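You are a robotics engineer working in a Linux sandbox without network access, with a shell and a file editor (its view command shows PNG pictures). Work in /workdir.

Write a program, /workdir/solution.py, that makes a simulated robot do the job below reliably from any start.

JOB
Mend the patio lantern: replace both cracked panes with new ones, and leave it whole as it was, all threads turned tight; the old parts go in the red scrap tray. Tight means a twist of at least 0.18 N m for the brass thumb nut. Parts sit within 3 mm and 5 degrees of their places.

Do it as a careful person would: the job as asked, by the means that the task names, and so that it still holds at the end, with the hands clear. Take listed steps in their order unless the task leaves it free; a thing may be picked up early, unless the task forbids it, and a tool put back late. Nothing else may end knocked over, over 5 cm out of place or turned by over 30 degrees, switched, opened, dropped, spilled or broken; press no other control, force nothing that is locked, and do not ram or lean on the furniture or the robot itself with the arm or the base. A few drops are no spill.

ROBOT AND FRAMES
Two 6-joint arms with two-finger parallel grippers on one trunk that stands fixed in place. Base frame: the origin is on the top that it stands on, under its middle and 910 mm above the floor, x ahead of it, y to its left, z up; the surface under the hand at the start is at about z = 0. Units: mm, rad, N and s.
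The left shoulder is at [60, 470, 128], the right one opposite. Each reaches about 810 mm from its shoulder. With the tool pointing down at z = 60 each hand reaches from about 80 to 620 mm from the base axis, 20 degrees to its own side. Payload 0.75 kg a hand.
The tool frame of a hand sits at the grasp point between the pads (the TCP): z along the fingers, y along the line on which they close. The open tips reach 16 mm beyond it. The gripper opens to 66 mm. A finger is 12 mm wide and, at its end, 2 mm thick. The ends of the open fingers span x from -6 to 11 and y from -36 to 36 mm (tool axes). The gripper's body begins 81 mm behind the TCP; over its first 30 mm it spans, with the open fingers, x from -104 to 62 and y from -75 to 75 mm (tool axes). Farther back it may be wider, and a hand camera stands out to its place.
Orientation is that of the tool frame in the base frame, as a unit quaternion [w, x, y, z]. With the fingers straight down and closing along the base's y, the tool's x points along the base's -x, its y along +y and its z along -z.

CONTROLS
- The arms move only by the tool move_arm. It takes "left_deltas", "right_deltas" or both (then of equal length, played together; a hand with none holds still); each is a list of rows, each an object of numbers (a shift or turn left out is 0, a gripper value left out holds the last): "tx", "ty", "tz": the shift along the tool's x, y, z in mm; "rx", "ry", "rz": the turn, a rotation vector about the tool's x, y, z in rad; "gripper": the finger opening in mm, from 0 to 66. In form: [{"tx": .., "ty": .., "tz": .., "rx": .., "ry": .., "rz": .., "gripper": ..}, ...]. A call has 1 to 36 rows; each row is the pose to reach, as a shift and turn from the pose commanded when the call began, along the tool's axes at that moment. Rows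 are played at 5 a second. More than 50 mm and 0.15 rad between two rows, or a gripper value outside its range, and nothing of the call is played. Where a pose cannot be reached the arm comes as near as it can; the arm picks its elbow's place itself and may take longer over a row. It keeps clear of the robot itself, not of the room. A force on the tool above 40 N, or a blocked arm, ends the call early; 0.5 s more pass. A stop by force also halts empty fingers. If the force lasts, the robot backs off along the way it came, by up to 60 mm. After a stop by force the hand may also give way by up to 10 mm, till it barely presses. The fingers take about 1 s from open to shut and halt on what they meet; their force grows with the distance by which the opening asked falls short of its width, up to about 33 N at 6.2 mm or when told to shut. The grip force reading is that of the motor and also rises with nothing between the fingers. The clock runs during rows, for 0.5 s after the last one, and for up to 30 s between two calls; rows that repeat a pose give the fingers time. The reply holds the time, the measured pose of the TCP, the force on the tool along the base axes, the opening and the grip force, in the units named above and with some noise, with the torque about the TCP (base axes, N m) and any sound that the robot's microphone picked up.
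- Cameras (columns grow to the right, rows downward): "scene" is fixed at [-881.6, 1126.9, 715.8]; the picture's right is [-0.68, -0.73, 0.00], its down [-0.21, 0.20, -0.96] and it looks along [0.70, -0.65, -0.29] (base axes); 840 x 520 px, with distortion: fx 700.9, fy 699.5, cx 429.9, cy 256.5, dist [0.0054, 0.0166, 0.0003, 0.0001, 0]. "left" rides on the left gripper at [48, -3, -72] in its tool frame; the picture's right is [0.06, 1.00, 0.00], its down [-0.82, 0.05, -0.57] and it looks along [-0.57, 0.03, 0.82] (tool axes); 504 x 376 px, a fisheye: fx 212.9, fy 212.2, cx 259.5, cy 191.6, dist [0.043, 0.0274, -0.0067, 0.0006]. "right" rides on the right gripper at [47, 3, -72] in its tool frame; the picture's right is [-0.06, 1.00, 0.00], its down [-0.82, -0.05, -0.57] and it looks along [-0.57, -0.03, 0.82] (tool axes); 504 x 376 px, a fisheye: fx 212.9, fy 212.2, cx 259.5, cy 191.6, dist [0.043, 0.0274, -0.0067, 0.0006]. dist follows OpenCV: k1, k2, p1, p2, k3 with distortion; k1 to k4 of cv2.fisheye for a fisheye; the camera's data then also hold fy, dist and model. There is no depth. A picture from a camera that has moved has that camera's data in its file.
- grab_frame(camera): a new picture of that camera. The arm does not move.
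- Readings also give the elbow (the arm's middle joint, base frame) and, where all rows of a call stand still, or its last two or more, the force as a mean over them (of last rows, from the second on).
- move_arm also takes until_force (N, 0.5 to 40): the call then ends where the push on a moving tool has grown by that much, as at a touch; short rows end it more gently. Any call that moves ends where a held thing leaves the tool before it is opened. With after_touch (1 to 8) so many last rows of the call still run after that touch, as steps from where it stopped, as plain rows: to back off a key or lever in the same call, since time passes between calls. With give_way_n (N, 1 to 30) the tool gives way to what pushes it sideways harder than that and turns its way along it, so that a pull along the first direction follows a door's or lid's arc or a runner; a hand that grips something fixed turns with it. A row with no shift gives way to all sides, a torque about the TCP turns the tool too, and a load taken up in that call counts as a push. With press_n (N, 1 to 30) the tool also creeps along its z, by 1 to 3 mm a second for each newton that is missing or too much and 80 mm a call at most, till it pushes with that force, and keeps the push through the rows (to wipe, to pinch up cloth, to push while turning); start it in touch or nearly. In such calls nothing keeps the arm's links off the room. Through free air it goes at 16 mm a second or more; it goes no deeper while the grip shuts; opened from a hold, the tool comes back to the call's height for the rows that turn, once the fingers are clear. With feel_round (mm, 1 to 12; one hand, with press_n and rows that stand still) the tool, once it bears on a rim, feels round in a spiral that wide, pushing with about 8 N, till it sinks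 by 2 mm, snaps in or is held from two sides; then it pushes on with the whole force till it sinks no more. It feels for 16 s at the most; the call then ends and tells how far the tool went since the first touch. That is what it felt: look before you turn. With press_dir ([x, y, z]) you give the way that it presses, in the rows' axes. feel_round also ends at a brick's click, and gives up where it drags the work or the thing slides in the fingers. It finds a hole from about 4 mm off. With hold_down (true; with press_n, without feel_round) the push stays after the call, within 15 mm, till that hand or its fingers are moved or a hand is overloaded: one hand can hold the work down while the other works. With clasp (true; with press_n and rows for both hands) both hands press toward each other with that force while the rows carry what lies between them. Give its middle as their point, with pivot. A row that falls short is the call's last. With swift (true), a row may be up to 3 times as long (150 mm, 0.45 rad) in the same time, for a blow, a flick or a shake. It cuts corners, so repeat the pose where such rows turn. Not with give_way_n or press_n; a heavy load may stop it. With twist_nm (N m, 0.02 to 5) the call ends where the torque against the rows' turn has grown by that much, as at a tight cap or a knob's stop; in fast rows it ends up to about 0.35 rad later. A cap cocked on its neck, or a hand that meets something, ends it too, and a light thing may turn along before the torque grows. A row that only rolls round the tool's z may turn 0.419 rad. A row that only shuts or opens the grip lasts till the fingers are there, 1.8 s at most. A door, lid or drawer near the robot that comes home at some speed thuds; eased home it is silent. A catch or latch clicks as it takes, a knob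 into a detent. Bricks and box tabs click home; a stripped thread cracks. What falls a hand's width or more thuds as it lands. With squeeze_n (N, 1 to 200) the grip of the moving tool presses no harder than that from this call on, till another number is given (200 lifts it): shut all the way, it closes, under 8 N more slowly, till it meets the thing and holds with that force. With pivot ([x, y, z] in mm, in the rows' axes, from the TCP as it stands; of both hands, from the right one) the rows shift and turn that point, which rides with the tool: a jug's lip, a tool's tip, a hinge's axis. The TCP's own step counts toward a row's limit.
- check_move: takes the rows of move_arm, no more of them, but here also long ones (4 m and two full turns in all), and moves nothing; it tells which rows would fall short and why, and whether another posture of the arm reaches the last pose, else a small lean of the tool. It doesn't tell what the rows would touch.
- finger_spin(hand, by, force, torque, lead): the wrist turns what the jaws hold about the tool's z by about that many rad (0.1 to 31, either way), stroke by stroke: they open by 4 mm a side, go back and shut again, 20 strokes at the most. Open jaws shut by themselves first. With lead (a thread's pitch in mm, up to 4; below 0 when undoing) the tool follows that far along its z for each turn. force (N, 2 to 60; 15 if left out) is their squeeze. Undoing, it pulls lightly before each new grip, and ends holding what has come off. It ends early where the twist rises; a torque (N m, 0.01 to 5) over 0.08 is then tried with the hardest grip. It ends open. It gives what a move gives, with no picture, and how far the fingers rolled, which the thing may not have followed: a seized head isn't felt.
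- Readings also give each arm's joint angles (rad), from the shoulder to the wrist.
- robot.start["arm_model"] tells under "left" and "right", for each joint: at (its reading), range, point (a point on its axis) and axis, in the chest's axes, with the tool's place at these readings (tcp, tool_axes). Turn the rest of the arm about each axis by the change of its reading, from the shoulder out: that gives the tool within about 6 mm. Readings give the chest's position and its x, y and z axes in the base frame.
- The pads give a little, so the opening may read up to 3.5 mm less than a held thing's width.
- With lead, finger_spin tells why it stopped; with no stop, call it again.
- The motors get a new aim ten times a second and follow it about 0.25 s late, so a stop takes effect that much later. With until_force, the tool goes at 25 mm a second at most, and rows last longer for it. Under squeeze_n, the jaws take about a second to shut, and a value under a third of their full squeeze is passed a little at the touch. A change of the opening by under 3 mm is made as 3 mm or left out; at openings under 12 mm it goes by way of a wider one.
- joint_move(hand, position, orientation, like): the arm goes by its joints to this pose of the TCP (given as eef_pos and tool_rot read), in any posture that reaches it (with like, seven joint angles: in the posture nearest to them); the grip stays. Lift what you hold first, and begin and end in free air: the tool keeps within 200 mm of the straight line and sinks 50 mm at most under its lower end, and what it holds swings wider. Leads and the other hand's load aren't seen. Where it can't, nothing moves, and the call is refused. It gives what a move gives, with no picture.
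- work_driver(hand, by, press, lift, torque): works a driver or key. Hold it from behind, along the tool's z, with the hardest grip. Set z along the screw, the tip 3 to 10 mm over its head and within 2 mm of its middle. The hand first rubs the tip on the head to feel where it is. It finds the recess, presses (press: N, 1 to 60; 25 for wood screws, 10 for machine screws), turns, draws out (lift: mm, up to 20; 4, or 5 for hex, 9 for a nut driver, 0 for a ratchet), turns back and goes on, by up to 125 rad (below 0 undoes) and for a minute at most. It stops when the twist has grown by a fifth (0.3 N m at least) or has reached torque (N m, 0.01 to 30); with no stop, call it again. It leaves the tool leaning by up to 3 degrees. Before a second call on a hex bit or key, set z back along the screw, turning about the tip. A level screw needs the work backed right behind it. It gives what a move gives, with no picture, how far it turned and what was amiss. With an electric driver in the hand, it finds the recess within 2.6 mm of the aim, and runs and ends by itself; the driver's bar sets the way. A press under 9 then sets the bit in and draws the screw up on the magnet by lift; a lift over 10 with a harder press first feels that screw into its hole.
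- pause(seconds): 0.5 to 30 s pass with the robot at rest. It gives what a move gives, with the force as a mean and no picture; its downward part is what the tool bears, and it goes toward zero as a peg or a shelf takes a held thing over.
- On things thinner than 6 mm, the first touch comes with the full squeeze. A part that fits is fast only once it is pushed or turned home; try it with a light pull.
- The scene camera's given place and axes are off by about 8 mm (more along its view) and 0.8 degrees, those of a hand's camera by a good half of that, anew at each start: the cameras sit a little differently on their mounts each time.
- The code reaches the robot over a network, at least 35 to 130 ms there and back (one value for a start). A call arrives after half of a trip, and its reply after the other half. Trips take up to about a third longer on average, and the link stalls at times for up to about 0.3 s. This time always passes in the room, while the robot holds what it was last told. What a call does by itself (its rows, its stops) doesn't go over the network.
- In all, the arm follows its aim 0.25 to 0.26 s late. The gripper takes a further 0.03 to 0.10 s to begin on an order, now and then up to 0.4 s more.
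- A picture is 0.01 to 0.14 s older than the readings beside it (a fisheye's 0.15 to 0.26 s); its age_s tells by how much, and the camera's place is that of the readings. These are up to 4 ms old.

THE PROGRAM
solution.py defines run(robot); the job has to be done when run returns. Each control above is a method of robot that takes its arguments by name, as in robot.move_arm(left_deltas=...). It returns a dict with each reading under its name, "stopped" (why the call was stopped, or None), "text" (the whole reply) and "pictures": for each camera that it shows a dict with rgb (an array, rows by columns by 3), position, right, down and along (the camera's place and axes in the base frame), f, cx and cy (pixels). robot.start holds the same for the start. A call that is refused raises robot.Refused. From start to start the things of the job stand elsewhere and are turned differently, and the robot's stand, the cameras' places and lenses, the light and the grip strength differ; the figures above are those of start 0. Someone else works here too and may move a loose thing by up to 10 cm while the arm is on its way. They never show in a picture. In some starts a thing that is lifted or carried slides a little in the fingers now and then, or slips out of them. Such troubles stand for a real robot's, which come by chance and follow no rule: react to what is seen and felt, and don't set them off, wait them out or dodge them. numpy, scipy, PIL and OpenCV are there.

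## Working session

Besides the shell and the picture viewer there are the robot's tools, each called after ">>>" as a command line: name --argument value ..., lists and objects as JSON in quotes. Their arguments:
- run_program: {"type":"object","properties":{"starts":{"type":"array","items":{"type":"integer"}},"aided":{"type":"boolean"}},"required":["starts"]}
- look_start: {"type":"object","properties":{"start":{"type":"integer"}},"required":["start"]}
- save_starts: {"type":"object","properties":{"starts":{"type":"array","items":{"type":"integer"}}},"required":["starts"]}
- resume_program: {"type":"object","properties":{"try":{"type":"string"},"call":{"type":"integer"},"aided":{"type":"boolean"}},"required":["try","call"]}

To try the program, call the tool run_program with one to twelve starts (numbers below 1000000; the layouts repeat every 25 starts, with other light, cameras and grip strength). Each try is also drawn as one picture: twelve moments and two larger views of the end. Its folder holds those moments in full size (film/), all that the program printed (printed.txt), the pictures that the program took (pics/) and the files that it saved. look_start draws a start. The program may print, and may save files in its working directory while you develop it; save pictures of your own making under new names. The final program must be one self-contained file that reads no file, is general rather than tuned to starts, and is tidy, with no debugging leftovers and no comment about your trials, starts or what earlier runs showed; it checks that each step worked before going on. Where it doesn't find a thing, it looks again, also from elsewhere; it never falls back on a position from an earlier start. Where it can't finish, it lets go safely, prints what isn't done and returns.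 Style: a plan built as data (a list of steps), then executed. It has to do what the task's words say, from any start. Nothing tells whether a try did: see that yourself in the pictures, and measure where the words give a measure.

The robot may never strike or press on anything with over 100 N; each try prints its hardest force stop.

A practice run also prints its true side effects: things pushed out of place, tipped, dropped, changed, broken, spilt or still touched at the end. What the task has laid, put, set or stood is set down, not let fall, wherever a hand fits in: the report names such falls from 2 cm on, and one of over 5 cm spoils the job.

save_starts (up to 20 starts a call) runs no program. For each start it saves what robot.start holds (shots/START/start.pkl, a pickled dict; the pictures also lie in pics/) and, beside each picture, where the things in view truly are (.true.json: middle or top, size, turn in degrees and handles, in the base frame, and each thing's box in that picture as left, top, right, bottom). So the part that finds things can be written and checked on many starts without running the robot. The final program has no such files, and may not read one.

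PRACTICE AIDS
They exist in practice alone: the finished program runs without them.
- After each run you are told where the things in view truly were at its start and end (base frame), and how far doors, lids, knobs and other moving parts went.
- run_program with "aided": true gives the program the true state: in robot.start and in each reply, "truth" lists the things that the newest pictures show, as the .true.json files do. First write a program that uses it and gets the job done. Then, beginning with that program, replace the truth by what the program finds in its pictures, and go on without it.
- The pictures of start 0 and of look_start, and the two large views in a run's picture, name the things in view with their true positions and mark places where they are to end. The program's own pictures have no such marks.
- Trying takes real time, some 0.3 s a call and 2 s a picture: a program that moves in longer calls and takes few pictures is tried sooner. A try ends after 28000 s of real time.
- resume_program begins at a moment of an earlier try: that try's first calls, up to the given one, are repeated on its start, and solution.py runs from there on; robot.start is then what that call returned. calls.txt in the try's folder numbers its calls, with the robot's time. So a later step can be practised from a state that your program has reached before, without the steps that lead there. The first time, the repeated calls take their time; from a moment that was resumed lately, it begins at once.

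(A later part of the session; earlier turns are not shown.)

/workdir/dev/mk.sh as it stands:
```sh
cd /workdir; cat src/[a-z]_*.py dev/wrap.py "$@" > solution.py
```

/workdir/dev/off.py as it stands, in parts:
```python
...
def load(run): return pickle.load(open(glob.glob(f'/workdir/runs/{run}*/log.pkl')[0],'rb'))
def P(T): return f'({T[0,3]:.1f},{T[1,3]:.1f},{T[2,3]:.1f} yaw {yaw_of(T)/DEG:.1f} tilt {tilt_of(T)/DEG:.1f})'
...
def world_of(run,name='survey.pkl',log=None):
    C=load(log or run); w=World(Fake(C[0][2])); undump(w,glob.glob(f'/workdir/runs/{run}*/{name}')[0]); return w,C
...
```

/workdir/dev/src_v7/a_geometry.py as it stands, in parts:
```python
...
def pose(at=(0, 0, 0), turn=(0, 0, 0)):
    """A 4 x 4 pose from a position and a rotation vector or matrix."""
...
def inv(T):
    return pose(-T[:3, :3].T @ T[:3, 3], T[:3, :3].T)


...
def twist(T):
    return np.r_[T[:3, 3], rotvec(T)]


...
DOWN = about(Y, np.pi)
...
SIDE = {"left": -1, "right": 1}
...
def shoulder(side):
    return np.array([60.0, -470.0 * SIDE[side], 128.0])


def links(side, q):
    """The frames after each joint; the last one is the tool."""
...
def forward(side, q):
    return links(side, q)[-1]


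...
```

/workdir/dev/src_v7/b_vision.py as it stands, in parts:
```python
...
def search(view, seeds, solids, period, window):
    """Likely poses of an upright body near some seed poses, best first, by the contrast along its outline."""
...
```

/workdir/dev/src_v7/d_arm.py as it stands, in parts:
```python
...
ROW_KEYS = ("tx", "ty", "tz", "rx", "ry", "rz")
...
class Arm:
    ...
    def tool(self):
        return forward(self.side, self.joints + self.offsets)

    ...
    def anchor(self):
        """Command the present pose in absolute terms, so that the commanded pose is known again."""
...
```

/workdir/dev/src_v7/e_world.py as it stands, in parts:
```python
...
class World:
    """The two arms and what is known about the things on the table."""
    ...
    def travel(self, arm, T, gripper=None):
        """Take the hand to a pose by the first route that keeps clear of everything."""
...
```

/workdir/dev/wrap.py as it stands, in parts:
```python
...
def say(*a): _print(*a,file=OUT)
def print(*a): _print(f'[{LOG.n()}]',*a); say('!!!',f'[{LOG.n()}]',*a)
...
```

```bash
cd /workdir && for d in runs/044*/; do echo $d; grep -h 'pane_ends' $d/out.txt | awk '{printf "(%s %s) ",$4,$5}'; echo; grep -h measure_load $d/out.txt | sed 's/.*measure_load//; s/in hand//; s/  */ /g' | awk '{printf "%s |",$0}' | cut -c1-700; echo; done
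```

```text
runs/044_start62/
(0.0 0.0) (0.5 0.5) 
 True first nut [ 0.15 -0.1 18.61 -0.19 0.1 0. ]  | True second nut [ 0.19 -0.09 18.46 -0.09 0.18 0. ]  | True roof [-0.46 -0.12 42.73 0.23 -0.3 44.88]  | True frame [-0.44 53.01 14.91 -0.42 0.11 0.22]  | True frame [-0.3 52.99 14.85 -0.38 -0.51 0.14]  | True roof [-0.05 0.03 42.09 -0.09 -0.01 44.91]  | True first nut [ 0.8 -0.1 17.72 0.4 0.3 45.04]  | True second nut [ 0.84 -0.09 17.61 -0.02 0.32 -0.08]  |

runs/044_start63/
(-0.2 -0.2) (1.0 0.5) 
 True first nut [-0.3 -0.05 16.71 -0.11 0.22 -0.05]  | True second nut [-0.27 0.1 19.79 -0.37 1.41 -0. ]  | True roof [ 0.28 -0.02 42.9 0.14 0.11 45.24]  | True frame [ 0.82 53.09 15.18 -0.24 0.07 -0.07]  | True frame [ 0.15 53. 15.95 -0.11 -0.43 0.03]  | True roof [ 0.45 -0.08 46.64 0.12 -0.11 45.15]  | True first nut [ 1.04 0.05 18.68 0.16 0.41 45.19]  | True second nut [-0.07 -0.08 19.53 0.67 0.72 45.2 ]  | True second nut [ 0.06 -0.11 19.44 0.9 0.96 45.19]  |

runs/044_start64/
(-1.0 -0.2) (0.5 0.2) 
 True first nut [-0.06 0.07 17.61 -0.34 0.1 0. ]  | True second nut [ 1.64 -0.08 16.86 0.04 0.28 -0.1 ]  | True roof [ -1.12 0.29 42.23 0. -0.29 -135.09]  | True frame [ 0.4 53.06 15.26 0.25 -0.82 -179.96]  | True frame [ 0.03 53.08 15.12 -0.46 0.26 90.02]  | True roof [ 0.53 0.27 42.23 -0.18 -0.25 -135.02]  | True first nut [ 0.45 0.07 17.48 -0.21 0.5 -0.34]  | True first nut [ 0.83 0.04 17.14 -0.03 0.57 -0.34]  | True first nut [ 0.94 0.03 17. -0.03 0.62 -0.34]  | True first nut [ 1.01 0.1 16.29 -0.45 0.31 -0.34]  | True first nut [ 0.02 0.18 17.26 -0.47 1.78 -0.34]  | True first nut [ 0.58 0.31 16.2 -0.91 1.4 -0.34]  | True second nut [ 0.03 -0.03 18.59 0.34 0.2 44.76]  |

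runs/044_start65/

 True first nut [-0.18 -0.16 17.5 0.15 0.1 0.01]  | True second nut [ 0.37 -0.13 18.69 -0.08 0.25 0. ]  | True roof [ -0.55 -0.18 42.16 0.35 -0.28 135.03]  | True frame [ -0.7 -53.17 15.16 0.25 0.96 -180. ]  |

runs/044_start66/
(-1.0 -0.8) (0.0 0.0) (16.0 7.2) (5.0 4.8) (0.2 -0.2) 
 True first nut [-0.6 -0.19 18.64 0.14 0.73 0.01]  | True second nut [-0.38 -0.12 17.91 -0.07 0.4 -0. ]  | True roof [ 0.71 -0.14 43.73 0.49 0.14 45.21]  | True frame [ 0.09 53.02 18.59 0.37 0.13 -0.08]  | True frame [ 0.56 52.78 22.28 1. 0.69 0.22]  | True roof [-0.64 0.07 46.67 -0.04 -0.23 45.08]  | True first nut [ 1.32 0.16 21.73 0.15 2.07 44.9 ]  | True second nut [-2.59 0.15 17.98 -0.03 0.73 0.11]  |

runs/044_start67/
(-0.8 -1.0) (-0.5 -0.2) 
 True first nut [-0.08 -0.19 18.79 0.12 0.3 0. ]  | True second nut [ 0.57 0.05 18.61 -0.24 0.31 0. ]  | True roof [-1.63 -0. 47.35 -0.59 -1.59 45.11]  | True frame [-0.58 53.03 15.81 0.11 0.07 0.11]  | True frame [ 0.87 53. 15.07 0.02 -0.14 0.16]  | True roof [ 0.46 -0.01 44.16 0.1 -0.13 45.11]  | True first nut [ 0.49 -0.06 16.59 -0.01 -0.15 45.06]  | True second nut [-1.33 -0.22 17.13 -0.04 1.51 0.05]  |

runs/044_start68/
(-0.5 0.8) (-0.5 0.5) 
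 True first nut [-0.52 0.01 19.09 -0.33 0.27 -0.16]  | True second nut [-0.5 -0.09 18.12 -0.07 0.71 0. ]  | True roof [ 0.63 0.27 42.84 0. -0.26 -135.05]  | True frame [ 0.38 -52.97 15.43 -0.11 -0.26 -90.07]  | True frame [ -0.3 -53. 17.12 0.06 0.36 -90.1 ]  | True roof [ 0.42 0.06 42.04 0.31 0.21 -135. ]  | True first nut [ 0.58 0.03 16.01 -0.08 0.24 -44.87]  | True second nut [ 0.53 0.06 17.43 -0.14 -0.02 -44.98]  |

runs/044_start69/
(-0.5 -0.2) (-0.8 -0.5) 
 True first nut [ 0.7 -0.19 20.41 0.2 0.38 0. ]  | True second nut [-0.08 -0.14 17.81 -0. 0.22 0. ]  | True roof [ 0.22 -0.05 42.18 0.28 0.18 44.9 ]  | True frame [-0.27 52.97 15.09 0.15 0.09 0.1 ]  | True frame [ 0.88 52.97 15.57 -0.14 -0.37 -0.04]  | True roof [ 0.28 -0.06 42.65 0.29 -0.02 44.95]  | True first nut [ 0.74 -0.03 17.08 -0.18 0.27 -0.22]  | True second nut [-0.57 -0.11 17.78 0.06 1.78 0.27]  |

runs/044_start70/
(0.8 0.8) (0.0 0.8) 
 True first nut [ 0.6 -0.09 19.12 -0.01 0.55 -0. ]  | True second nut [ 0.43 -0.09 15.82 -0.1 0.39 0.01]  | True roof [ 0.3 -0.17 43.08 0.4 0.33 44.85]  | True frame [ 0.52 -53.06 15.96 0.16 0.31 90.12]  | True frame [ 0.96 -53.15 14.58 0.76 -0.34 90.19]  | True roof [ 0.68 -0.07 40.98 0.12 -0.27 45.31]  | True first nut [ 0.78 0.09 15.73 -0.12 0.15 45.05]  | True second nut [ 1.73 -0.01 15.02 -0.12 0.13 -0.02]  |

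runs/044_start71/
(-0.8 -0.2) (7.5 -1.5) (0.2 -1.8) (0.2 0.8) (0.0 0.2) 
 True first nut [ 0.11 -0. 18.2 -0.13 0.59 0. ]  | True second nut [-1.01 -0.02 20.08 -0. 2.94 -0. ]  | True roof [ 0.07 0.23 43.17 -0.38 0.11 -45.1 ]  | True frame [ 0.69 53.07 15.17 -0.26 -0.6 -90.12]  | True frame [ 0.55 52.95 16.33 -0.23 1.28 -89.94]  | True frame [ 0.1 53.08 16.17 0.03 -1.12 -89.94]  | True roof [ -0.19 0.2 46.36 -0.19 -0.13 -45.16]  | True first nut [-0.6 0.04 18.62 -0.12 2.03 -0.01]  | True second nut [-0.51 -0.45 17.2 1.08 -0.2 45.14]  |

runs/044_start72/
(-1.0 -1.2) (0.0 -0.8) 
 True first nut [ 0.49 -0.17 20.08 0.18 0.35 -0. ]  | True second nut [ 0.17 -0.09 18.36 -0.16 0.45 -0. ]  | True roof [-0.65 -0.06 41.72 0.18 -0.25 45.18]  | True frame [ 0.44 52.89 19.3 0.61 0.86 0.17]  | True frame [ 0.91 53.13 14.69 -0.91 0.32 -90.11]  | True frame [ 0.73 53.03 14.58 0.17 -0.88 -89.94]  | True roof [-0.18 -0.14 41.02 0.33 -0.17 44.74]  |

runs/044_start73/
```

```bash
cd /workdir && cat > dev/t74.py <<'E'
exec(open('/workdir/dev/off.py').read())
w,C=world_of('044_start72','step13.pkl')
a=w.arms[1]
print({n:P(T) for n,T in w.poses.items()})
for i in range(590,625):
    n,k,r=C[i]
    if 'left_eef_pos' not in r or n=='pause': continue
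    a.reply=r
    print(i,n,[(x,len(y) if isinstance(y,list) else y) for x,y in k.items()],f"{a.tool[:3,3]} z{a.tool[:3,2]} q {a.joints} o {a.opening}",r['stopped'], [(t['centre'],t['tilt']) for t in r.get('truth',[]) if 'nut' in t['name']][-1:])
print(C[0][2]['arm_model']['right'])
E
python dev/t74.py | cut -c1-260; grep -h "robot's body" runs/*/out.txt | wc -l;  grep -l "robot's body" runs/*/out.txt
```

```text
{'lantern': '(240.0,-106.7,2.3 yaw 52.9 tilt 0.0)', 'block': '(219.7,-339.6,3.3 yaw 56.5 tilt 0.0)', 'tray': '(223.6,199.4,-3.2 yaw 56.3 tilt 0.0)', 'first nut': '(300.7,-587.4,0.0 yaw 0.0 tilt 0.0)', 'second nut': '(368.9,-587.3,0.0 yaw 0.0 tilt 0.0)'}
590 move_arm [('right_deltas', 2), ('squeeze_n', 200)] [ 302.15 -590.28   19.65] z[ 0. -0. -1.] q [-0.42 -0.01  2.37 -0.05  0.74 -0.55] o 24.4 None [([312.0, -586.0, 9.0], 1)]
591 move_arm [('right_deltas', 10)] [ 302.66 -590.94   42.52] z[-0. -0. -1.] q [-0.43 -0.07  2.33 -0.05  0.83 -0.56] o 24.4 None [([312.0, -587.0, 31.0], 1)]
592 move_arm [('right_deltas', 36)] [ 418.73 -456.01  211.69] z[ 0.01 -0.   -1.  ] q [ 0.08 -0.01  1.64 -0.05  1.44 -0.56] o 0.0 stopped in row 15 (right hand): the held thing left the tool; the commanded pose is now the measured one [([62.0, -656.0, 15.0], 85
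593 joint_move [('hand', 'right'), ('position', 3), ('orientation', 4), ('like', 7)] [ 418.73 -455.91  211.69] z[ 0.01 -0.   -1.  ] q [ 0.08 -0.01  1.64 -0.05  1.44 -0.56] o 0.0 None [([72.0, -724.0, 12.0], 90)]
594 move_arm [('right_deltas', 10)] [ 450.89 -453.62  285.15] z[-0.16  0.   -0.99] q [ 0.07  0.26  1.05 -0.04  1.94 -0.06] o 66.0 None [([72.0, -724.0, 12.0], 90)]
597 move_arm [('right_deltas', 27)] [ 448.33 -510.57  277.96] z[-0.09  0.15 -0.98] q [-0.14  0.21  1.15  0.1   1.84 -2.32] o 66.0 None [([72.0, -724.0, 12.0], 90)]
600 move_arm [('right_deltas', 27)] [ 420.81 -491.3   241.94] z[ 0.04  0.13 -0.99] q [-0.1  -0.01  1.55  0.09  1.53  0.4 ] o 66.0 None [([72.0, -724.0, 12.0], 90)]
601 move_arm [('right_deltas', 22)] [ 395.82 -480.26  213.41] z[ 0.12  0.12 -0.99] q [-0.07 -0.15  1.8   0.08  1.33  2.14] o 66.0 None [([72.0, -724.0, 12.0], 90)]
604 move_arm [('right_deltas', 13)] [ 472.94 -425.91  280.32] z[-0.15 -0.09 -0.98] q [ 0.17  0.36  0.92 -0.12  1.97  2.63] o 66.0 None [([72.0, -724.0, 12.0], 90)]
607 move_arm [('right_deltas', 15)] [ 451.37 -408.75  272.47] z[ 0.    0.17 -0.99] q [0.11 0.13 1.28 0.12 1.66 1.58] o 66.0 None [([72.0, -724.0, 12.0], 90)]
610 move_arm [('right_deltas', 19)] [ 483.46 -373.49  274.74] z[-0.17  0.   -0.99] q [ 0.24  0.45  0.8  -0.    2.01  0.13] o 66.0 None [([72.0, -724.0, 12.0], 90)]
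613 move_arm [('right_deltas', 25)] [ 452.04 -658.64  271.1 ] z[-0.    0.17 -0.99] q [-0.48  0.36  0.94  0.11  1.87  1.01] o 66.0 None [([72.0, -724.0, 12.0], 90)]
616 move_arm [('right_deltas', 20)] [ 180.65 -787.5   151.29] z[-0.03 -0.06 -1.  ] q [-1.14 -0.06  1.91 -0.1   1.2   0.9 ] o 37.9 None [([72.0, -724.0, 12.0], 90)]
617 joint_move [('hand', 'right'), ('position', 3), ('orientation', 4), ('like', 7)] [ 180.17 -786.89  150.88] z[-0.03 -0.06 -1.  ] q [-1.14 -0.06  1.91 -0.1   1.19  0.89] o 37.9 None [([72.0, -724.0, 12.0], 90)]
618 move_arm [('right_deltas', 9)] [ 180.08 -786.99  151.19] z[-0.03 -0.06 -1.  ] q [-1.14 -0.06  1.91 -0.1   1.2   0.9 ] o 66.0 None [([72.0, -724.0, 12.0], 90)]
619 joint_move [('hand', 'right'), ('position', 3), ('orientation', 4), ('like', 7)] [ 179.98 -786.98  151.19] z[-0.03 -0.06 -1.  ] q [-1.14 -0.06  1.91 -0.1   1.2   0.9 ] o 66.0 None [([72.0, -724.0, 12.0], 90)]
620 move_arm [('right_deltas', 9)] [ 179.75 -787.07  151.27] z[-0.03 -0.06 -1.  ] q [-1.14 -0.06  1.91 -0.1   1.2   0.9 ] o 66.0 None [([72.0, -724.0, 12.0], 90)]
621 joint_move [('hand', 'right'), ('position', 3), ('orientation', 4), ('like', 7)] [ 179.66 -786.77  151.17] z[-0.03 -0.06 -1.  ] q [-1.14 -0.06  1.91 -0.1   1.2   0.9 ] o 66.0 None [([72.0, -724.0, 12.0], 90)]
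622 move_arm [('right_deltas', 9)] [ 178.36 -786.72  150.97] z[-0.04 -0.06 -1.  ] q [-1.14 -0.06  1.91 -0.11  1.2   0.91] o 66.0 None [([72.0, -724.0, 12.0], 90)]
623 joint_move [('hand', 'right'), ('position', 3), ('orientation', 4), ('like', 7)] [ 178.34 -787.03  150.85] z[-0.04 -0.06 -1.  ] q [-1.14 -0.06  1.91 -0.11  1.2   0.91] o 66.0 None [([72.0, -724.0, 12.0], 90)]
624 move_arm [('right_deltas', 9)] [ 177.6  -786.18  151.3 ] z[-0.04 -0.05 -1.  ] q [-1.14 -0.06  1.91 -0.11  1.2   0.91] o 66.0 None [([72.0, -724.0, 12.0], 90)]
{'at': [0.85713, -0.00942, 0.0, 1.32418, -0.00052, 1.83661, 0.85521], 'range': [[-3.05433, 3.05433], [-1.81514, 1.22173], [0.0, 0.0], [0.03491, 3.10669], [-3.05433, 3.05433], [-1.8326, 2.19911], [-3.05433, 3.05433]], 'point': [[60.0, -470.0, -48.0], [60.0, -47
162
runs/005_start1/out.txt
runs/006_start18/out.txt
runs/006_start7/out.txt
runs/011_start2/out.txt
runs/027_start1/out.txt
runs/028_start1/out.txt
runs/044_start72/out.txt
```

```bash
cd /workdir && grep -n "JOINT_LOW =" dev/src_v*/d_arm.py; cat dev/p_body.py | head -50; grep -h "robot's body" runs/02[78]*/out.txt | head -3 | cut -c1-220; python - <<'E'
import pickle
C=pickle.load(open('/workdir/runs/044_start72/log.pkl','rb'))
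print(C[616][2]['text'])
print(C[0][2]['arm_model']['right'])
E
```

```text
dev/src_v1/d_arm.py:5:JOINT_LOW = np.array([-1.10, -1.2, 0.42, -2.0, 0.30, -2.90])
dev/src_v2/d_arm.py:5:JOINT_LOW = np.array([-1.10, -1.2, 0.42, -2.0, 0.30, -2.90])
dev/src_v3/d_arm.py:5:JOINT_LOW = np.array([-1.10, -1.2, 0.42, -2.0, 0.30, -2.90])
dev/src_v4/d_arm.py:5:JOINT_LOW = np.array([-1.10, -1.2, 0.42, -2.0, 0.30, -2.90])
dev/src_v5/d_arm.py:5:JOINT_LOW = np.array([-1.10, -1.2, 0.42, -2.0, 0.30, -2.90])
dev/src_v6/d_arm.py:5:JOINT_LOW = np.array([-1.10, -1.2, 0.42, -2.0, 0.30, -2.90])
dev/src_v7/d_arm.py:5:JOINT_LOW = np.array([-1.50, -1.2, 0.42, -2.0, 0.30, -2.90])
import re
def main(robot):
    w=World(robot)
    for arm in w.arms:
        arm.anchor()
    arm=w.arms[0]
    w.travel(w.arms[1], pose(shoulder('right') + (250, 0, 210)) @ DOWN)
    res=[]
    for z,y,lean in product((20,190,300),range(-60,341,40),((0,0),(0,0.4),(0,-0.3),(0.4,0),(-0.3,0))):
        Ts=[pose((x,y,z),(*lean,0))@about(Z,-1.0)@DOWN for x in range(260,-20,-8)]
        Ts=[T for T in Ts if arm.solve(T) is not None]
        if len(Ts)<3: continue
        rows=[dict(zip(ROW_KEYS,map(float,twist(inv(arm.command)@T)))) for T in Ts]
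        try:
            r=robot.r.check_move(left_deltas=rows)
        except Exception as e:
            say('ERR',z,y,lean,str(e)[:200]); continue
        res.append((z,y,lean,Ts,r['text']))
        m=re.search(r'fall short: row (\d+)',r['text'])
        if m:
            k=int(m.group(1))-1; T=Ts[k]; fr=links('left',arm.solve(T))
            say(z,y,lean,'tcp',T[:3,3],'wrist',fr[4][:3,3],'elbow',fr[2][:3,3],re.search(r'\((.*?);',r['text']).group(1))
        else: say(z,y,lean,'ok to',Ts[-1][:3,3])
    pickle.dump(res,open('body.pkl','wb'))
   # 96 move_arm ["left hand out of reach, approached as far as the arm can: row 8 (row 8: the arm would meet the robot's body; short by 4.0 mm and 0.0 rad)"]
   # 107 move_arm ["left hand out of reach, approached as far as the arm can: row 8 (row 8: the arm would meet the robot's body; short by 4.0 mm and 0.0 rad)"]
   # 119 move_arm ["left hand out of reach, approached as far as the arm can: row 8 (row 8: the arm would meet the robot's body; short by 3.0 mm and 0.0 rad)"]
t: 1182.4
left_eef_pos: [305.3, 477.2, 337.5]
left_tool_rot: [-0.009, -0.037, 0.999, 0.017]
left_contact_force: [0.3, 0.0, -0.3]
left_torque: [0.05, -0.05, -0.01]
left_opening: 65.8
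left_gripper_force: 0.1
left_joint angles: [-0.002, -0.298, 0.0, 1.511, -0.035, 1.95, 0.059]
left_elbow: [29.0, 470.0, 432.0]
right_eef_pos: [188.4, -795.8, 150.0]
right_tool_rot: [0.041, 0.841, 0.537, -0.053]
right_contact_force: [2.8, -5.1, 0.6]
right_torque: [0.13, -0.01, -0.03]
right_opening: 37.9
right_gripper_force: 0.1
right_joint angles: [-1.141, -0.058, 0.0, 1.908, -0.099, 1.196, 0.894]
right_elbow: [77.9, -508.0, 431.0]
right hand out of reach, approached as far as the arm can: row 11 (row 11: the arm would meet the robot's body; short by 13.0 mm and 0.017 rad)
right joints allow a turn about the tool's z of: [2.094, -3.84]
chest position: [0.1, 0.0, 128.1]
chest axes: [[1.0, 0.0, 0.0], [0.0, 1.0, 0.0], [0.0, 0.0, 1.0]]
{'at': [0.85713, -0.00942, 0.0, 1.32418, -0.00052, 1.83661, 0.85521], 'range': [[-3.05433, 3.05433], [-1.81514, 1.22173], [0.0, 0.0], [0.03491, 3.10669], [-3.05433, 3.05433], [-1.8326, 2.19911], [-3.05433, 3.05433]], 'point': [[60.0, -470.0, -48.0], [60.0, -470.0, 0.0], [60.0, -470.0, 0.0], [97.1, -427.1, 300.6], [223.8, -280.9, 351.2], [287.1, -207.8, 376.6], [286.5, -208.6, 271.8]], 'axis': [[0.0, 0.0, 1.0], [-0.7559, 0.6546, 0.0], [0.0, 0.0, 0.0], [-0.7559, 0.6546, 0.0], [0.6333, 0.7313, 0.2533], [-0.7559, 0.6547, -0.0005], [-0.006, -0.0076, -1.0]], 'slides': [False, False, False, False, False, False, False], 'tcp': [286.0, -209.3, 176.8], 'tool_axes': [[-1.0, -0.001, 0.0052], [-0.0011, 1.0, -0.0076], [-0.0052, -0.0076, -1.0]]}
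```

```bash
cd /workdir && cat > dev/p_out.py <<'E'
import re
def main(robot):
    w=World(robot)
    for arm in w.arms: arm.anchor()
    for arm in w.arms: w.travel(arm, pose(shoulder(arm.side) + (250, 0, 210)) @ DOWN)
    for arm in w.arms:
      s=SIDE[arm.side]
      for way in (-1,1):
        for q1,q2,lean in [(-0.06,1.9,0),(-0.3,1.5,0),(0.0,2.4,0),(0.4,1.9,0),(0.4,1.1,0),(0.8,1.0,0),(0.9,1.2,0.3),(0.5,2.2,0.6),(-0.2,2.0,-0.5)]:
            qs=[np.array([s*way*a,q1,q2,0,np.pi-q1-q2+lean,0]) for a in np.arange(0.9,2.3,0.04)]
            rows=[dict(zip(ROW_KEYS,map(float,twist(inv(arm.command)@forward(arm.side,q))))) for q in qs]
            try: r=robot.r.check_move(**{arm.side+'_deltas':rows})
            except Exception as e:
                say('ERR',str(e)[:200]); continue
            m=re.search(r'fall short: row (\d+)',r['text'])
            if m:
                q=qs[int(m.group(1))-1]; fr=links(arm.side,q)
                say(arm.side,q,'tcp',fr[5][:3,3],'wrist',fr[4][:3,3],'elbow',fr[2][:3,3],re.search(r'\((.*?)\)',r['text']).group(1))
            else: say(arm.side,way,q1,q2,'ok',r['text'][:100])
      say(r['text'])
E
sh dev/mk.sh dev/p_out.py
```

```text
(no output)
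```

>>> run_program --starts '[72]' --aided true

```text
start 72: the program ran to its end; ended at 13 s after 40 calls; force stops 0; side effects: none; picture: runs/045_start72/film.png
truly, at the start (base frame, mm): patio lantern middle [220.0, -55.0, 85.0], turned 92.0 degrees; lantern pane middle [248.0, -353.0, 65.0], turned 58.0 degrees; lantern pane middle [203.0, -325.0, 65.0], turned 58.0 degrees; lantern pane middle [170.0, -57.0, 85.0], turned 92.0 degrees; lantern pane middle [221.0, -105.0, 85.0], turned -178.0 degrees; lantern frame middle [220.0, -55.0, 148.0], turned 92.0 degrees; lantern roof middle [220.0, -55.0, 189.0], turned 92.0 degrees; brass thumb nut middle [274.0, -106.0, 165.0], turned 92.0 degrees; brass thumb nut middle [165.0, -4.0, 165.0], turned 92.0 degrees; cracked pane middle [269.0, -53.0, 85.0], turned 92.0 degrees; cracked pane middle [218.0, -5.0, 85.0], turned -178.0 degrees; scrap tray top [220.0, 202.0, 4.0], turned 57.0 degrees; pane block middle [225.0, -339.0, 17.0], turned 58.0 degrees; red scrap tray middle [220.0, 202.0, 15.0], turned 57.0 degrees
truly, at the end (base frame, mm): patio lantern middle [220.0, -55.0, 85.0], turned 92.0 degrees; lantern pane middle [248.0, -353.0, 65.0], turned 58.0 degrees; lantern pane middle [203.0, -325.0, 65.0], turned 58.0 degrees; lantern pane middle [170.0, -57.0, 85.0], turned 92.0 degrees; lantern pane middle [221.0, -105.0, 85.0], turned -178.0 degrees; lantern frame middle [220.0, -55.0, 148.0], turned 92.0 degrees; lantern roof middle [220.0, -55.0, 189.0], turned 92.0 degrees; brass thumb nut middle [274.0, -106.0, 165.0], turned 92.0 degrees; brass thumb nut middle [165.0, -4.0, 165.0], turned 92.0 degrees; cracked pane middle [269.0, -53.0, 85.0], turned 92.0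 degrees; cracked pane middle [218.0, -5.0, 85.0], turned -178.0 degrees; scrap tray top [220.0, 202.0, 4.0], turned 57.0 degrees; pane block middle [225.0, -339.0, 17.0], turned 58.0 degrees; red scrap tray middle [220.0, 202.0, 15.0], turned 57.0 degrees
```

```bash
cd /workdir && cut -c1-420 runs/045_start72/out.txt
```

```text
left [ 1.18 -0.06  1.9   0.    1.3   0.  ] tcp [185.96 775.74 151.29] wrist [185.96 775.74 351.29] elbow [ 75.8  508.35 431.08] row 8: the arm would meet the robot's body; short by 12.0 mm and 0.035 rad; no clear posture reaches the last pose from here
left [ 1.18 -0.3   1.5   0.    1.94  0.  ] tcp [154.41 699.17 340.95] wrist [154.41 699.17 540.95] elbow [ 47.9  440.64 432.25] row 8: the arm would meet the robot's body; short by 9.0 mm and 0.035 rad; no clear posture reaches the last pose from here
left [1.18 0.   2.4  0.   0.74 0.  ] tcp [159.88 712.44   6.82] wrist [159.88 712.44 206.82] elbow [ 82.69 525.08 428.04] row 8: the arm would meet the robot's body; short by 10.0 mm and 0.035 rad; no clear posture reaches the last pose from here
left [1.18 0.4  1.9  0.   0.84 0.  ] tcp [210.63 835.61 -18.72] wrist [210.63 835.61 181.28] elbow [125.41 628.77 381.16] row 8: the arm would meet the robot's body; short by 14.0 mm and 0.035 rad; no clear posture reaches the last pose from here
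left [1.18 0.4  1.1  0.   1.64 0.  ] tcp [239.4  905.45 202.38] wrist [239.4  905.45 402.38] elbow [125.41 628.77 381.16] row 8: the arm would meet the robot's body; short by 18.0 mm and 0.035 rad; no clear posture reaches the last pose from here
left [1.18 0.8  1.   0.   1.34 0.  ] tcp [269.09 977.51  26.15] wrist [269.09 977.51 226.15] elbow [157.8  707.39 294.31] row 8: the arm would meet the robot's body; short by 20.0 mm and 0.035 rad; no clear posture reaches the last pose from here
left [1.18 0.9  1.2  0.   1.34 0.  ] tcp [239.77 906.34 -74.68] wrist [262.28 960.99 116.39] elbow [163.64 721.55 267.84] row 8: the arm would meet the robot's body; short by 16.0 mm and 0.035 rad; no clear posture reaches the last pose from here
left [1.18 0.5  2.2  0.   1.04 0.  ] tcp [140.53 665.47 -73.54] wrist [183.55 769.89  91.53] elbow [134.71 651.34 362.75] row 8: the arm would meet the robot's body; short by 8.0 mm and 0.035 rad; no clear posture reaches the last pose from here
left [ 1.18 -0.2   2.    0.    0.84  0.  ] tcp [207.35 827.65 190.22] wrist [170.82 739.   365.74] elbow [ 59.53 468.87 433.9 ] row 8: the arm would meet the robot's body; short by 14.0 mm and 0.035 rad; no clear posture reaches the last pose from here
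left [-1.38 -0.06  1.9   0.    1.3   0.  ] tcp [122.71 145.33 151.29] wrist [122.71 145.33 351.29] elbow [ 67.87 429.28 431.08] row 13: the arm would meet the robot's body; short by 13.0 mm and 0.035 rad; no clear posture reaches the last pose from here
left [-1.38 -0.3   1.5   0.    1.94  0.  ] tcp [107.   226.64 340.95] wrist [107.   226.64 540.95] elbow [ 53.98 501.18 432.25] row 13: the arm would meet the robot's body; short by 11.0 mm and 0.052 rad; no clear posture reaches the last pose from here
left [-1.38  0.    2.4   0.    0.74  0.  ] tcp [109.73 212.55   6.82] wrist [109.73 212.55 206.82] elbow [ 71.3  411.51 428.04] row 13: the arm would meet the robot's body; short by 10.0 mm and 0.035 rad; no clear posture reaches the last pose from here
left [-1.38  0.4   1.9   0.    0.84  0.  ] tcp [134.99  81.75 -18.72] wrist [134.99  81.75 181.28] elbow [ 92.56 301.4  381.16] row 13: the arm would meet the robot's body; short by 16.0 mm and 0.035 rad; no clear posture reaches the last pose from here
left [-1.38  0.4   1.1   0.    1.64  0.  ] tcp [149.31   7.58 202.38] wrist [149.31   7.58 402.38] elbow [ 92.56 301.4  381.16] row 13: the arm would meet the robot's body; short by 19.0 mm and 0.035 rad; no clear posture reaches the last pose from here
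left [-1.38  0.8   1.    0.    1.34  0.  ] tcp [164.09 -68.94  26.15] wrist [164.09 -68.94 226.15] elbow [108.69 217.92 294.31] row 13: the arm would meet the robot's body; short by 23.0 mm and 0.035 rad; no clear posture reaches the last pose from here
left [-1.38  0.9   1.2   0.    1.34  0.  ] tcp [149.5    6.64 -74.68] wrist [160.7  -51.39 116.39] elbow [111.59 202.87 267.84] row 13: the arm would meet the robot's body; short by 18.0 mm and 0.035 rad; no clear posture reaches the last pose from here
left [-1.38  0.5   2.2   0.    1.04  0.  ] tcp [100.09 262.42 -73.54] wrist [121.51 151.54  91.53] elbow [ 97.19 277.43 362.75] row 13: the arm would meet the robot's body; short by 8.0 mm and 0.035 rad; no clear posture reaches the last pose from here
left [-1.38 -0.2   2.    0.    0.84  0.  ] tcp [133.36  90.2  190.22] wrist [115.17 184.35 365.74] elbow [ 59.77 471.2  433.9 ] row 13: the arm would meet the robot's body; short by 15.0 mm and 0.035 rad; no clear posture reaches the last pose from here
left hand would fall short: row 13, 14, 15, 16, 17, 18, 19, 20, 21, 22, 23, 24, 25, 26, 27, 28, 29, 30, 31, 32, 33, 34, 35 (row 13: the arm would meet the robot's body; short by 15.0 mm and 0.035 rad; no clear posture reaches the last pose from here)
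right [-1.18 -0.06  1.9   0.    1.3   0.  ] tcp [ 185.96 -775.74  151.29] wrist [ 185.96 -775.74  351.29] elbow [  75.8  -508.35  431.08] row 8: the arm would meet the robot's body; short by 12.0 mm and 0.035 rad; no clear posture reaches the last pose from here
right [-1.18 -0.3   1.5   0.    1.94  0.  ] tcp [ 154.41 -699.17  340.95] wrist [ 154.41 -699.17  540.95] elbow [  47.9  -440.64  432.25] row 8: the arm would meet the robot's body; short by 9.0 mm and 0.035 rad; no clear posture reaches the last pose from here
right [-1.18  0.    2.4   0.    0.74  0.  ] tcp [ 159.88 -712.44    6.82] wrist [ 159.88 -712.44  206.82] elbow [  82.69 -525.08  428.04] row 8: the arm would meet the robot's body; short by 10.0 mm and 0.035 rad; no clear posture reaches the last pose from here
right [-1.18  0.4   1.9   0.    0.84  0.  ] tcp [ 210.63 -835.61  -18.72] wrist [ 210.63 -835.61  181.28] elbow [ 125.41 -628.77  381.16] row 8: the arm would meet the robot's body; short by 15.0 mm and 0.035 rad; no clear posture reaches the last pose from here
right [-1.18  0.4   1.1   0.    1.64  0.  ] tcp [ 239.4  -905.45  202.38] wrist [ 239.4  -905.45  402.38] elbow [ 125.41 -628.77  381.16] row 8: the arm would meet the robot's body; short by 17.0 mm and 0.035 rad; no clear posture reaches the last pose from here
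right [-1.18  0.8   1.    0.    1.34  0.  ] tcp [ 269.09 -977.51   26.15] wrist [ 269.09 -977.51  226.15] elbow [ 157.8  -707.39  294.31] row 8: the arm would meet the robot's body; short by 20.0 mm and 0.035 rad; no clear posture reaches the last pose from here
right [-1.18  0.9   1.2   0.    1.34  0.  ] tcp [ 239.77 -906.34  -74.68] wrist [ 262.28 -960.99  116.39] elbow [ 163.64 -721.55  267.84] row 8: the arm would meet the robot's body; short by 17.0 mm and 0.035 rad; no clear posture reaches the last pose from here
right [-1.18  0.5   2.2   0.    1.04  0.  ] tcp [ 140.53 -665.47  -73.54] wrist [ 183.55 -769.89   91.53] elbow [ 134.71 -651.34  362.75] row 8: the arm would meet the robot's body; short by 9.0 mm and 0.035 rad; no clear posture reaches the last pose from here
right [-1.18 -0.2   2.    0.    0.84  0.  ] tcp [ 207.35 -827.65  190.22] wrist [ 170.82 -739.    365.74] elbow [  59.53 -468.87  433.9 ] row 8: the arm would meet the robot's body; short by 14.0 mm and 0.035 rad; no clear posture reaches the last pose from here
right [ 1.38 -0.06  1.9   0.    1.3   0.  ] tcp [ 122.71 -145.33  151.29] wrist [ 122.71 -145.33  351.29] elbow [  67.87 -429.28  431.08] row 13: the arm would meet the robot's body; short by 13.0 mm and 0.035 rad; no clear posture reaches the last pose from here
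right [ 1.38 -0.3   1.5   0.    1.94  0.  ] tcp [ 107.   -226.64  340.95] wrist [ 107.   -226.64  540.95] elbow [  53.98 -501.18  432.25] row 13: the arm would meet the robot's body; short by 11.0 mm and 0.052 rad; no clear posture reaches the last pose from here
right [1.38 0.   2.4  0.   0.74 0.  ] tcp [ 109.73 -212.55    6.82] wrist [ 109.73 -212.55  206.82] elbow [  71.3  -411.51  428.04] row 13: the arm would meet the robot's body; short by 10.0 mm and 0.035 rad; no clear posture reaches the last pose from here
right [1.38 0.4  1.9  0.   0.84 0.  ] tcp [134.99 -81.75 -18.72] wrist [134.99 -81.75 181.28] elbow [  92.56 -301.4   381.16] row 13: the arm would meet the robot's body; short by 16.0 mm and 0.035 rad; no clear posture reaches the last pose from here
right [1.38 0.4  1.1  0.   1.64 0.  ] tcp [149.31  -7.58 202.38] wrist [149.31  -7.58 402.38] elbow [  92.56 -301.4   381.16] row 13: the arm would meet the robot's body; short by 19.0 mm and 0.035 rad; no clear posture reaches the last pose from here
right [1.38 0.8  1.   0.   1.34 0.  ] tcp [164.09  68.94  26.15] wrist [164.09  68.94 226.15] elbow [ 108.69 -217.92  294.31] row 13: the arm would meet the robot's body; short by 22.0 mm and 0.035 rad; no clear posture reaches the last pose from here
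right [1.38 0.9  1.2  0.   1.34 0.  ] tcp [149.5   -6.64 -74.68] wrist [160.7   51.39 116.39] elbow [ 111.59 -202.87  267.84] row 13: the arm would meet the robot's body; short by 18.0 mm and 0.035 rad; no clear posture reaches the last pose from here
right [1.38 0.5  2.2  0.   1.04 0.  ] tcp [ 100.09 -262.42  -73.54] wrist [ 121.51 -151.54   91.53] elbow [  97.19 -277.43  362.75] row 13: the arm would meet the robot's body; short by 8.0 mm and 0.035 rad; no clear posture reaches the last pose from here
right [ 1.38 -0.2   2.    0.    0.84  0.  ] tcp [133.36 -90.2  190.22] wrist [ 115.17 -184.35  365.74] elbow [  59.77 -471.2   433.9 ] row 13: the arm would meet the robot's body; short by 15.0 mm and 0.035 rad; no clear posture reaches the last pose from here
right hand would fall short: row 13, 14, 15, 16, 17, 18, 19, 20, 21, 22, 23, 24, 25, 26, 27, 28, 29, 30, 31, 32, 33, 34, 35 (row 13: the arm would meet the robot's body; short by 15.0 mm and 0.035 rad; no clear posture reaches the last pose from here)
```

```bash
cd /workdir && for s in 64 66; do sed -n '/=== STEP 11/,/=== STEP 12/p' runs/044_start$s/out.txt | cut -c1-230 | head -14; grep -A8 '=== STEP 6' runs/044_start$s/out.txt | cut -c1-200 | tail -6;  sed -n '/=== STEP 6/,/=== STEP 7/p' runs/044_start$s/out.txt | tail -3 | cut -c1-200; done
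```

```text
=== STEP 11 call 498 t 966: put back the frame
[501 t972] recognise left lantern (221.7,67.3,2.0 yaw 50.3 tilt 0.2) q 1.00 n 162 <patio lantern [226.0, 66.0, 85.0] -130.0 0> 
[504 t982] recognise left frame (408.8,159.2,0.6 yaw 179.9 tilt 0.8) q 1.00 n 286 <lantern frame [413.0, 156.0, 5.0] 0.0 0> 
[505 t986] approach left frame at (408.6,106.2,16.5 yaw -0.1 tilt 0.0) err [ 0.21  0.42 -0.16  0.02 -0.05  0.1 ] q [-0.81  0.64  1.33 -0.02  1.13 -0.86] 
!!! [506] put back the frame: the fingers have missed the frame
[511 t999] recognise left lantern (222.1,68.2,1.0 yaw 50.4 tilt 0.3) q 1.00 n 163 <patio lantern [226.0, 66.0, 85.0] -130.0 0> 
[514 t1007] recognise left frame (432.4,103.0,0.3 yaw -174.5 tilt 0.1) q 0.99 n 241 <lantern frame [436.0, 99.0, 5.0] 5.0 0> (1.2s)
[517 t1014] recognise left frame (431.8,102.3,0.7 yaw -174.6 tilt 0.6) q 1.00 n 286 <lantern frame [436.0, 99.0, 5.0] 5.0 0> 
[518 t1018] approach left frame at (379.0,97.2,16.5 yaw -84.6 tilt 0.0) err [ 0.48 -0.35  0.71  0.07 -0.06  0.09] q [-0.86  0.59  1.41 -0.02  1.09  0.56] (2.2s)
[519 t1019] seize left frame F [ 0.8  0.1 -0.2] o 21.6 
[524 t1032] measure_load True frame in hand [ 0.03 53.08 15.12 -0.46  0.26 90.02] 
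[535 t1044] descend True z 167.5 miss [-0.02 -0.09  0.05] bear -0.4 F [ 1.  -1.1  0.1] o 21.6 
[549 t1058] descend True z 147.0 miss [-0.27 -0.7   0.61] bear 1.0 F [-0.1  0.2  0.9] o 21.6 
[553 t1062] descend False z 140.0 miss [-0.15 -0.81  3.87] bear 13.2 F [-0.5 -1.2 13.5] o 21.6 
[256 t534] seize left frame F [-0.7 -0.7 -0.3] o 21.6 
[257 t538] free_place left frame (410.0,160.0,0.0 yaw 180.0 tilt 0.0) lean 0 
[260 t546] measure_load True frame in hand [   0.4    53.06   15.26    0.25   -0.82 -179.96] 
[263 t551] descend True z 29.7 miss [-2.19 -1.21 -0.06] bear 0.5 F [ 1.2 -0.3  0.6] o 21.6 
[275 t563] descend False z 5.7 miss [-1.84 -1.12 10.13] bear 9.7 F [-0.2  1.5  9.7] o 21.6 
[275 t563] touch_down 0.1 at (408.3,158.8,-0.1 yaw 179.8 tilt 0.3) 
[275 t563] touch_down 0.1 at (408.3,158.8,-0.1 yaw 179.8 tilt 0.3) 
[280 t570] recognise left frame (408.8,159.1,0.6 yaw 179.8 tilt 0.8) q 1.00 n 278 <lantern frame [413.0, 156.0, 5.0] 0.0 0> 
=== STEP 7 call 280 t 570: scrap the first cracked pane
=== STEP 11 call 555 t 1008: put back the frame
[558 t1014] recognise right lantern (194.5,-59.2,1.0 yaw 28.9 tilt 0.4) q 1.00 n 175 <patio lantern [193.0, -56.0, 85.0] 29.0 0> 
[561 t1020] recognise right frame (329.8,-419.9,0.8 yaw -29.8 tilt 0.5) q 1.00 n 283 <lantern frame [330.0, -417.0, 5.0] -29.0 0> 
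[568 t1032] approach right frame at (303.5,-465.9,16.5 yaw -29.8 tilt 0.0) err [-0.92 -0.41  0.56 -0.05 -0.01  0.22] q [-0.   -0.08  2.46  0.06  0.76  0.54] 
!!! [569] put back the frame: the fingers have missed the frame
[574 t1045] recognise right lantern (194.7,-59.2,1.0 yaw 28.9 tilt 0.5) q 1.00 n 176 <patio lantern [193.0, -56.0, 85.0] 29.0 0> 
[577 t1052] recognise right frame (367.9,-501.6,0.3 yaw -25.7 tilt 0.3) q 1.00 n 205 <lantern frame [368.0, -498.0, 5.0] -25.0 0> (1.2s)
[580 t1057] recognise right frame (367.9,-501.3,0.3 yaw -25.7 tilt 0.6) q 1.00 n 280 <lantern frame [368.0, -498.0, 5.0] -25.0 0> 
[585 t1066] approach right frame at (344.9,-549.0,16.5 yaw -25.7 tilt 0.0) err [-0.25 -0.38  0.51  0.02  0.01 -0.01] q [-0.29  0.06  2.27  0.06  0.8   0.18] (2.0s)
[586 t1068] seize right frame F [-1.5  0.1  0.6] o 21.5 
[590 t1079] measure_load True frame in hand [ 0.56 52.78 22.28  1.    0.69  0.22] 
[598 t1088] descend True z 167.5 miss [ 0.37 -0.2   0.37] bear -0.7 F [0.8 2.6 0.3] o 21.5 
[614 t1103] descend True z 147.0 miss [ 0.33 -0.55 -0.59] bear -0.3 F [-1.5  2.5  0.2] o 21.5 
[618 t1107] descend False z 140.0 miss [-0.02 -0.96  3.41] bear 9.1 F [-1.   3.1  9.9] o 21.5 
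[236 t487] seize right frame F [ 0.5  1.9 -0.2] o 21.5 
[237 t491] free_place right frame (330.0,-420.0,0.0 yaw -30.0 tilt 0.0) lean 0 
[240 t498] measure_load True frame in hand [ 0.09 53.02 18.59  0.37  0.13 -0.08] 
[243 t502] descend True z 32.2 miss [ 0.45 -0.2   0.02] bear 1.8 F [0.2 0.4 1.8] o 21.5 
[252 t511] descend False z 8.2 miss [-0.26  0.02 10.49] bear 8.0 F [-1.7 -1.5  8.4] o 21.5 
[252 t511] touch_down 0.5 at (329.4,-419.8,0.5 yaw -29.6 tilt 0.2) 
[252 t511] touch_down 0.5 at (329.4,-419.8,0.5 yaw -29.6 tilt 0.2) 
[257 t518] recognise right frame (329.5,-419.9,1.2 yaw -29.7 tilt 0.4) q 1.00 n 279 <lantern frame [330.0, -417.0, 5.0] -29.0 0> 
=== STEP 7 call 257 t 518: scrap the first cracked pane
```

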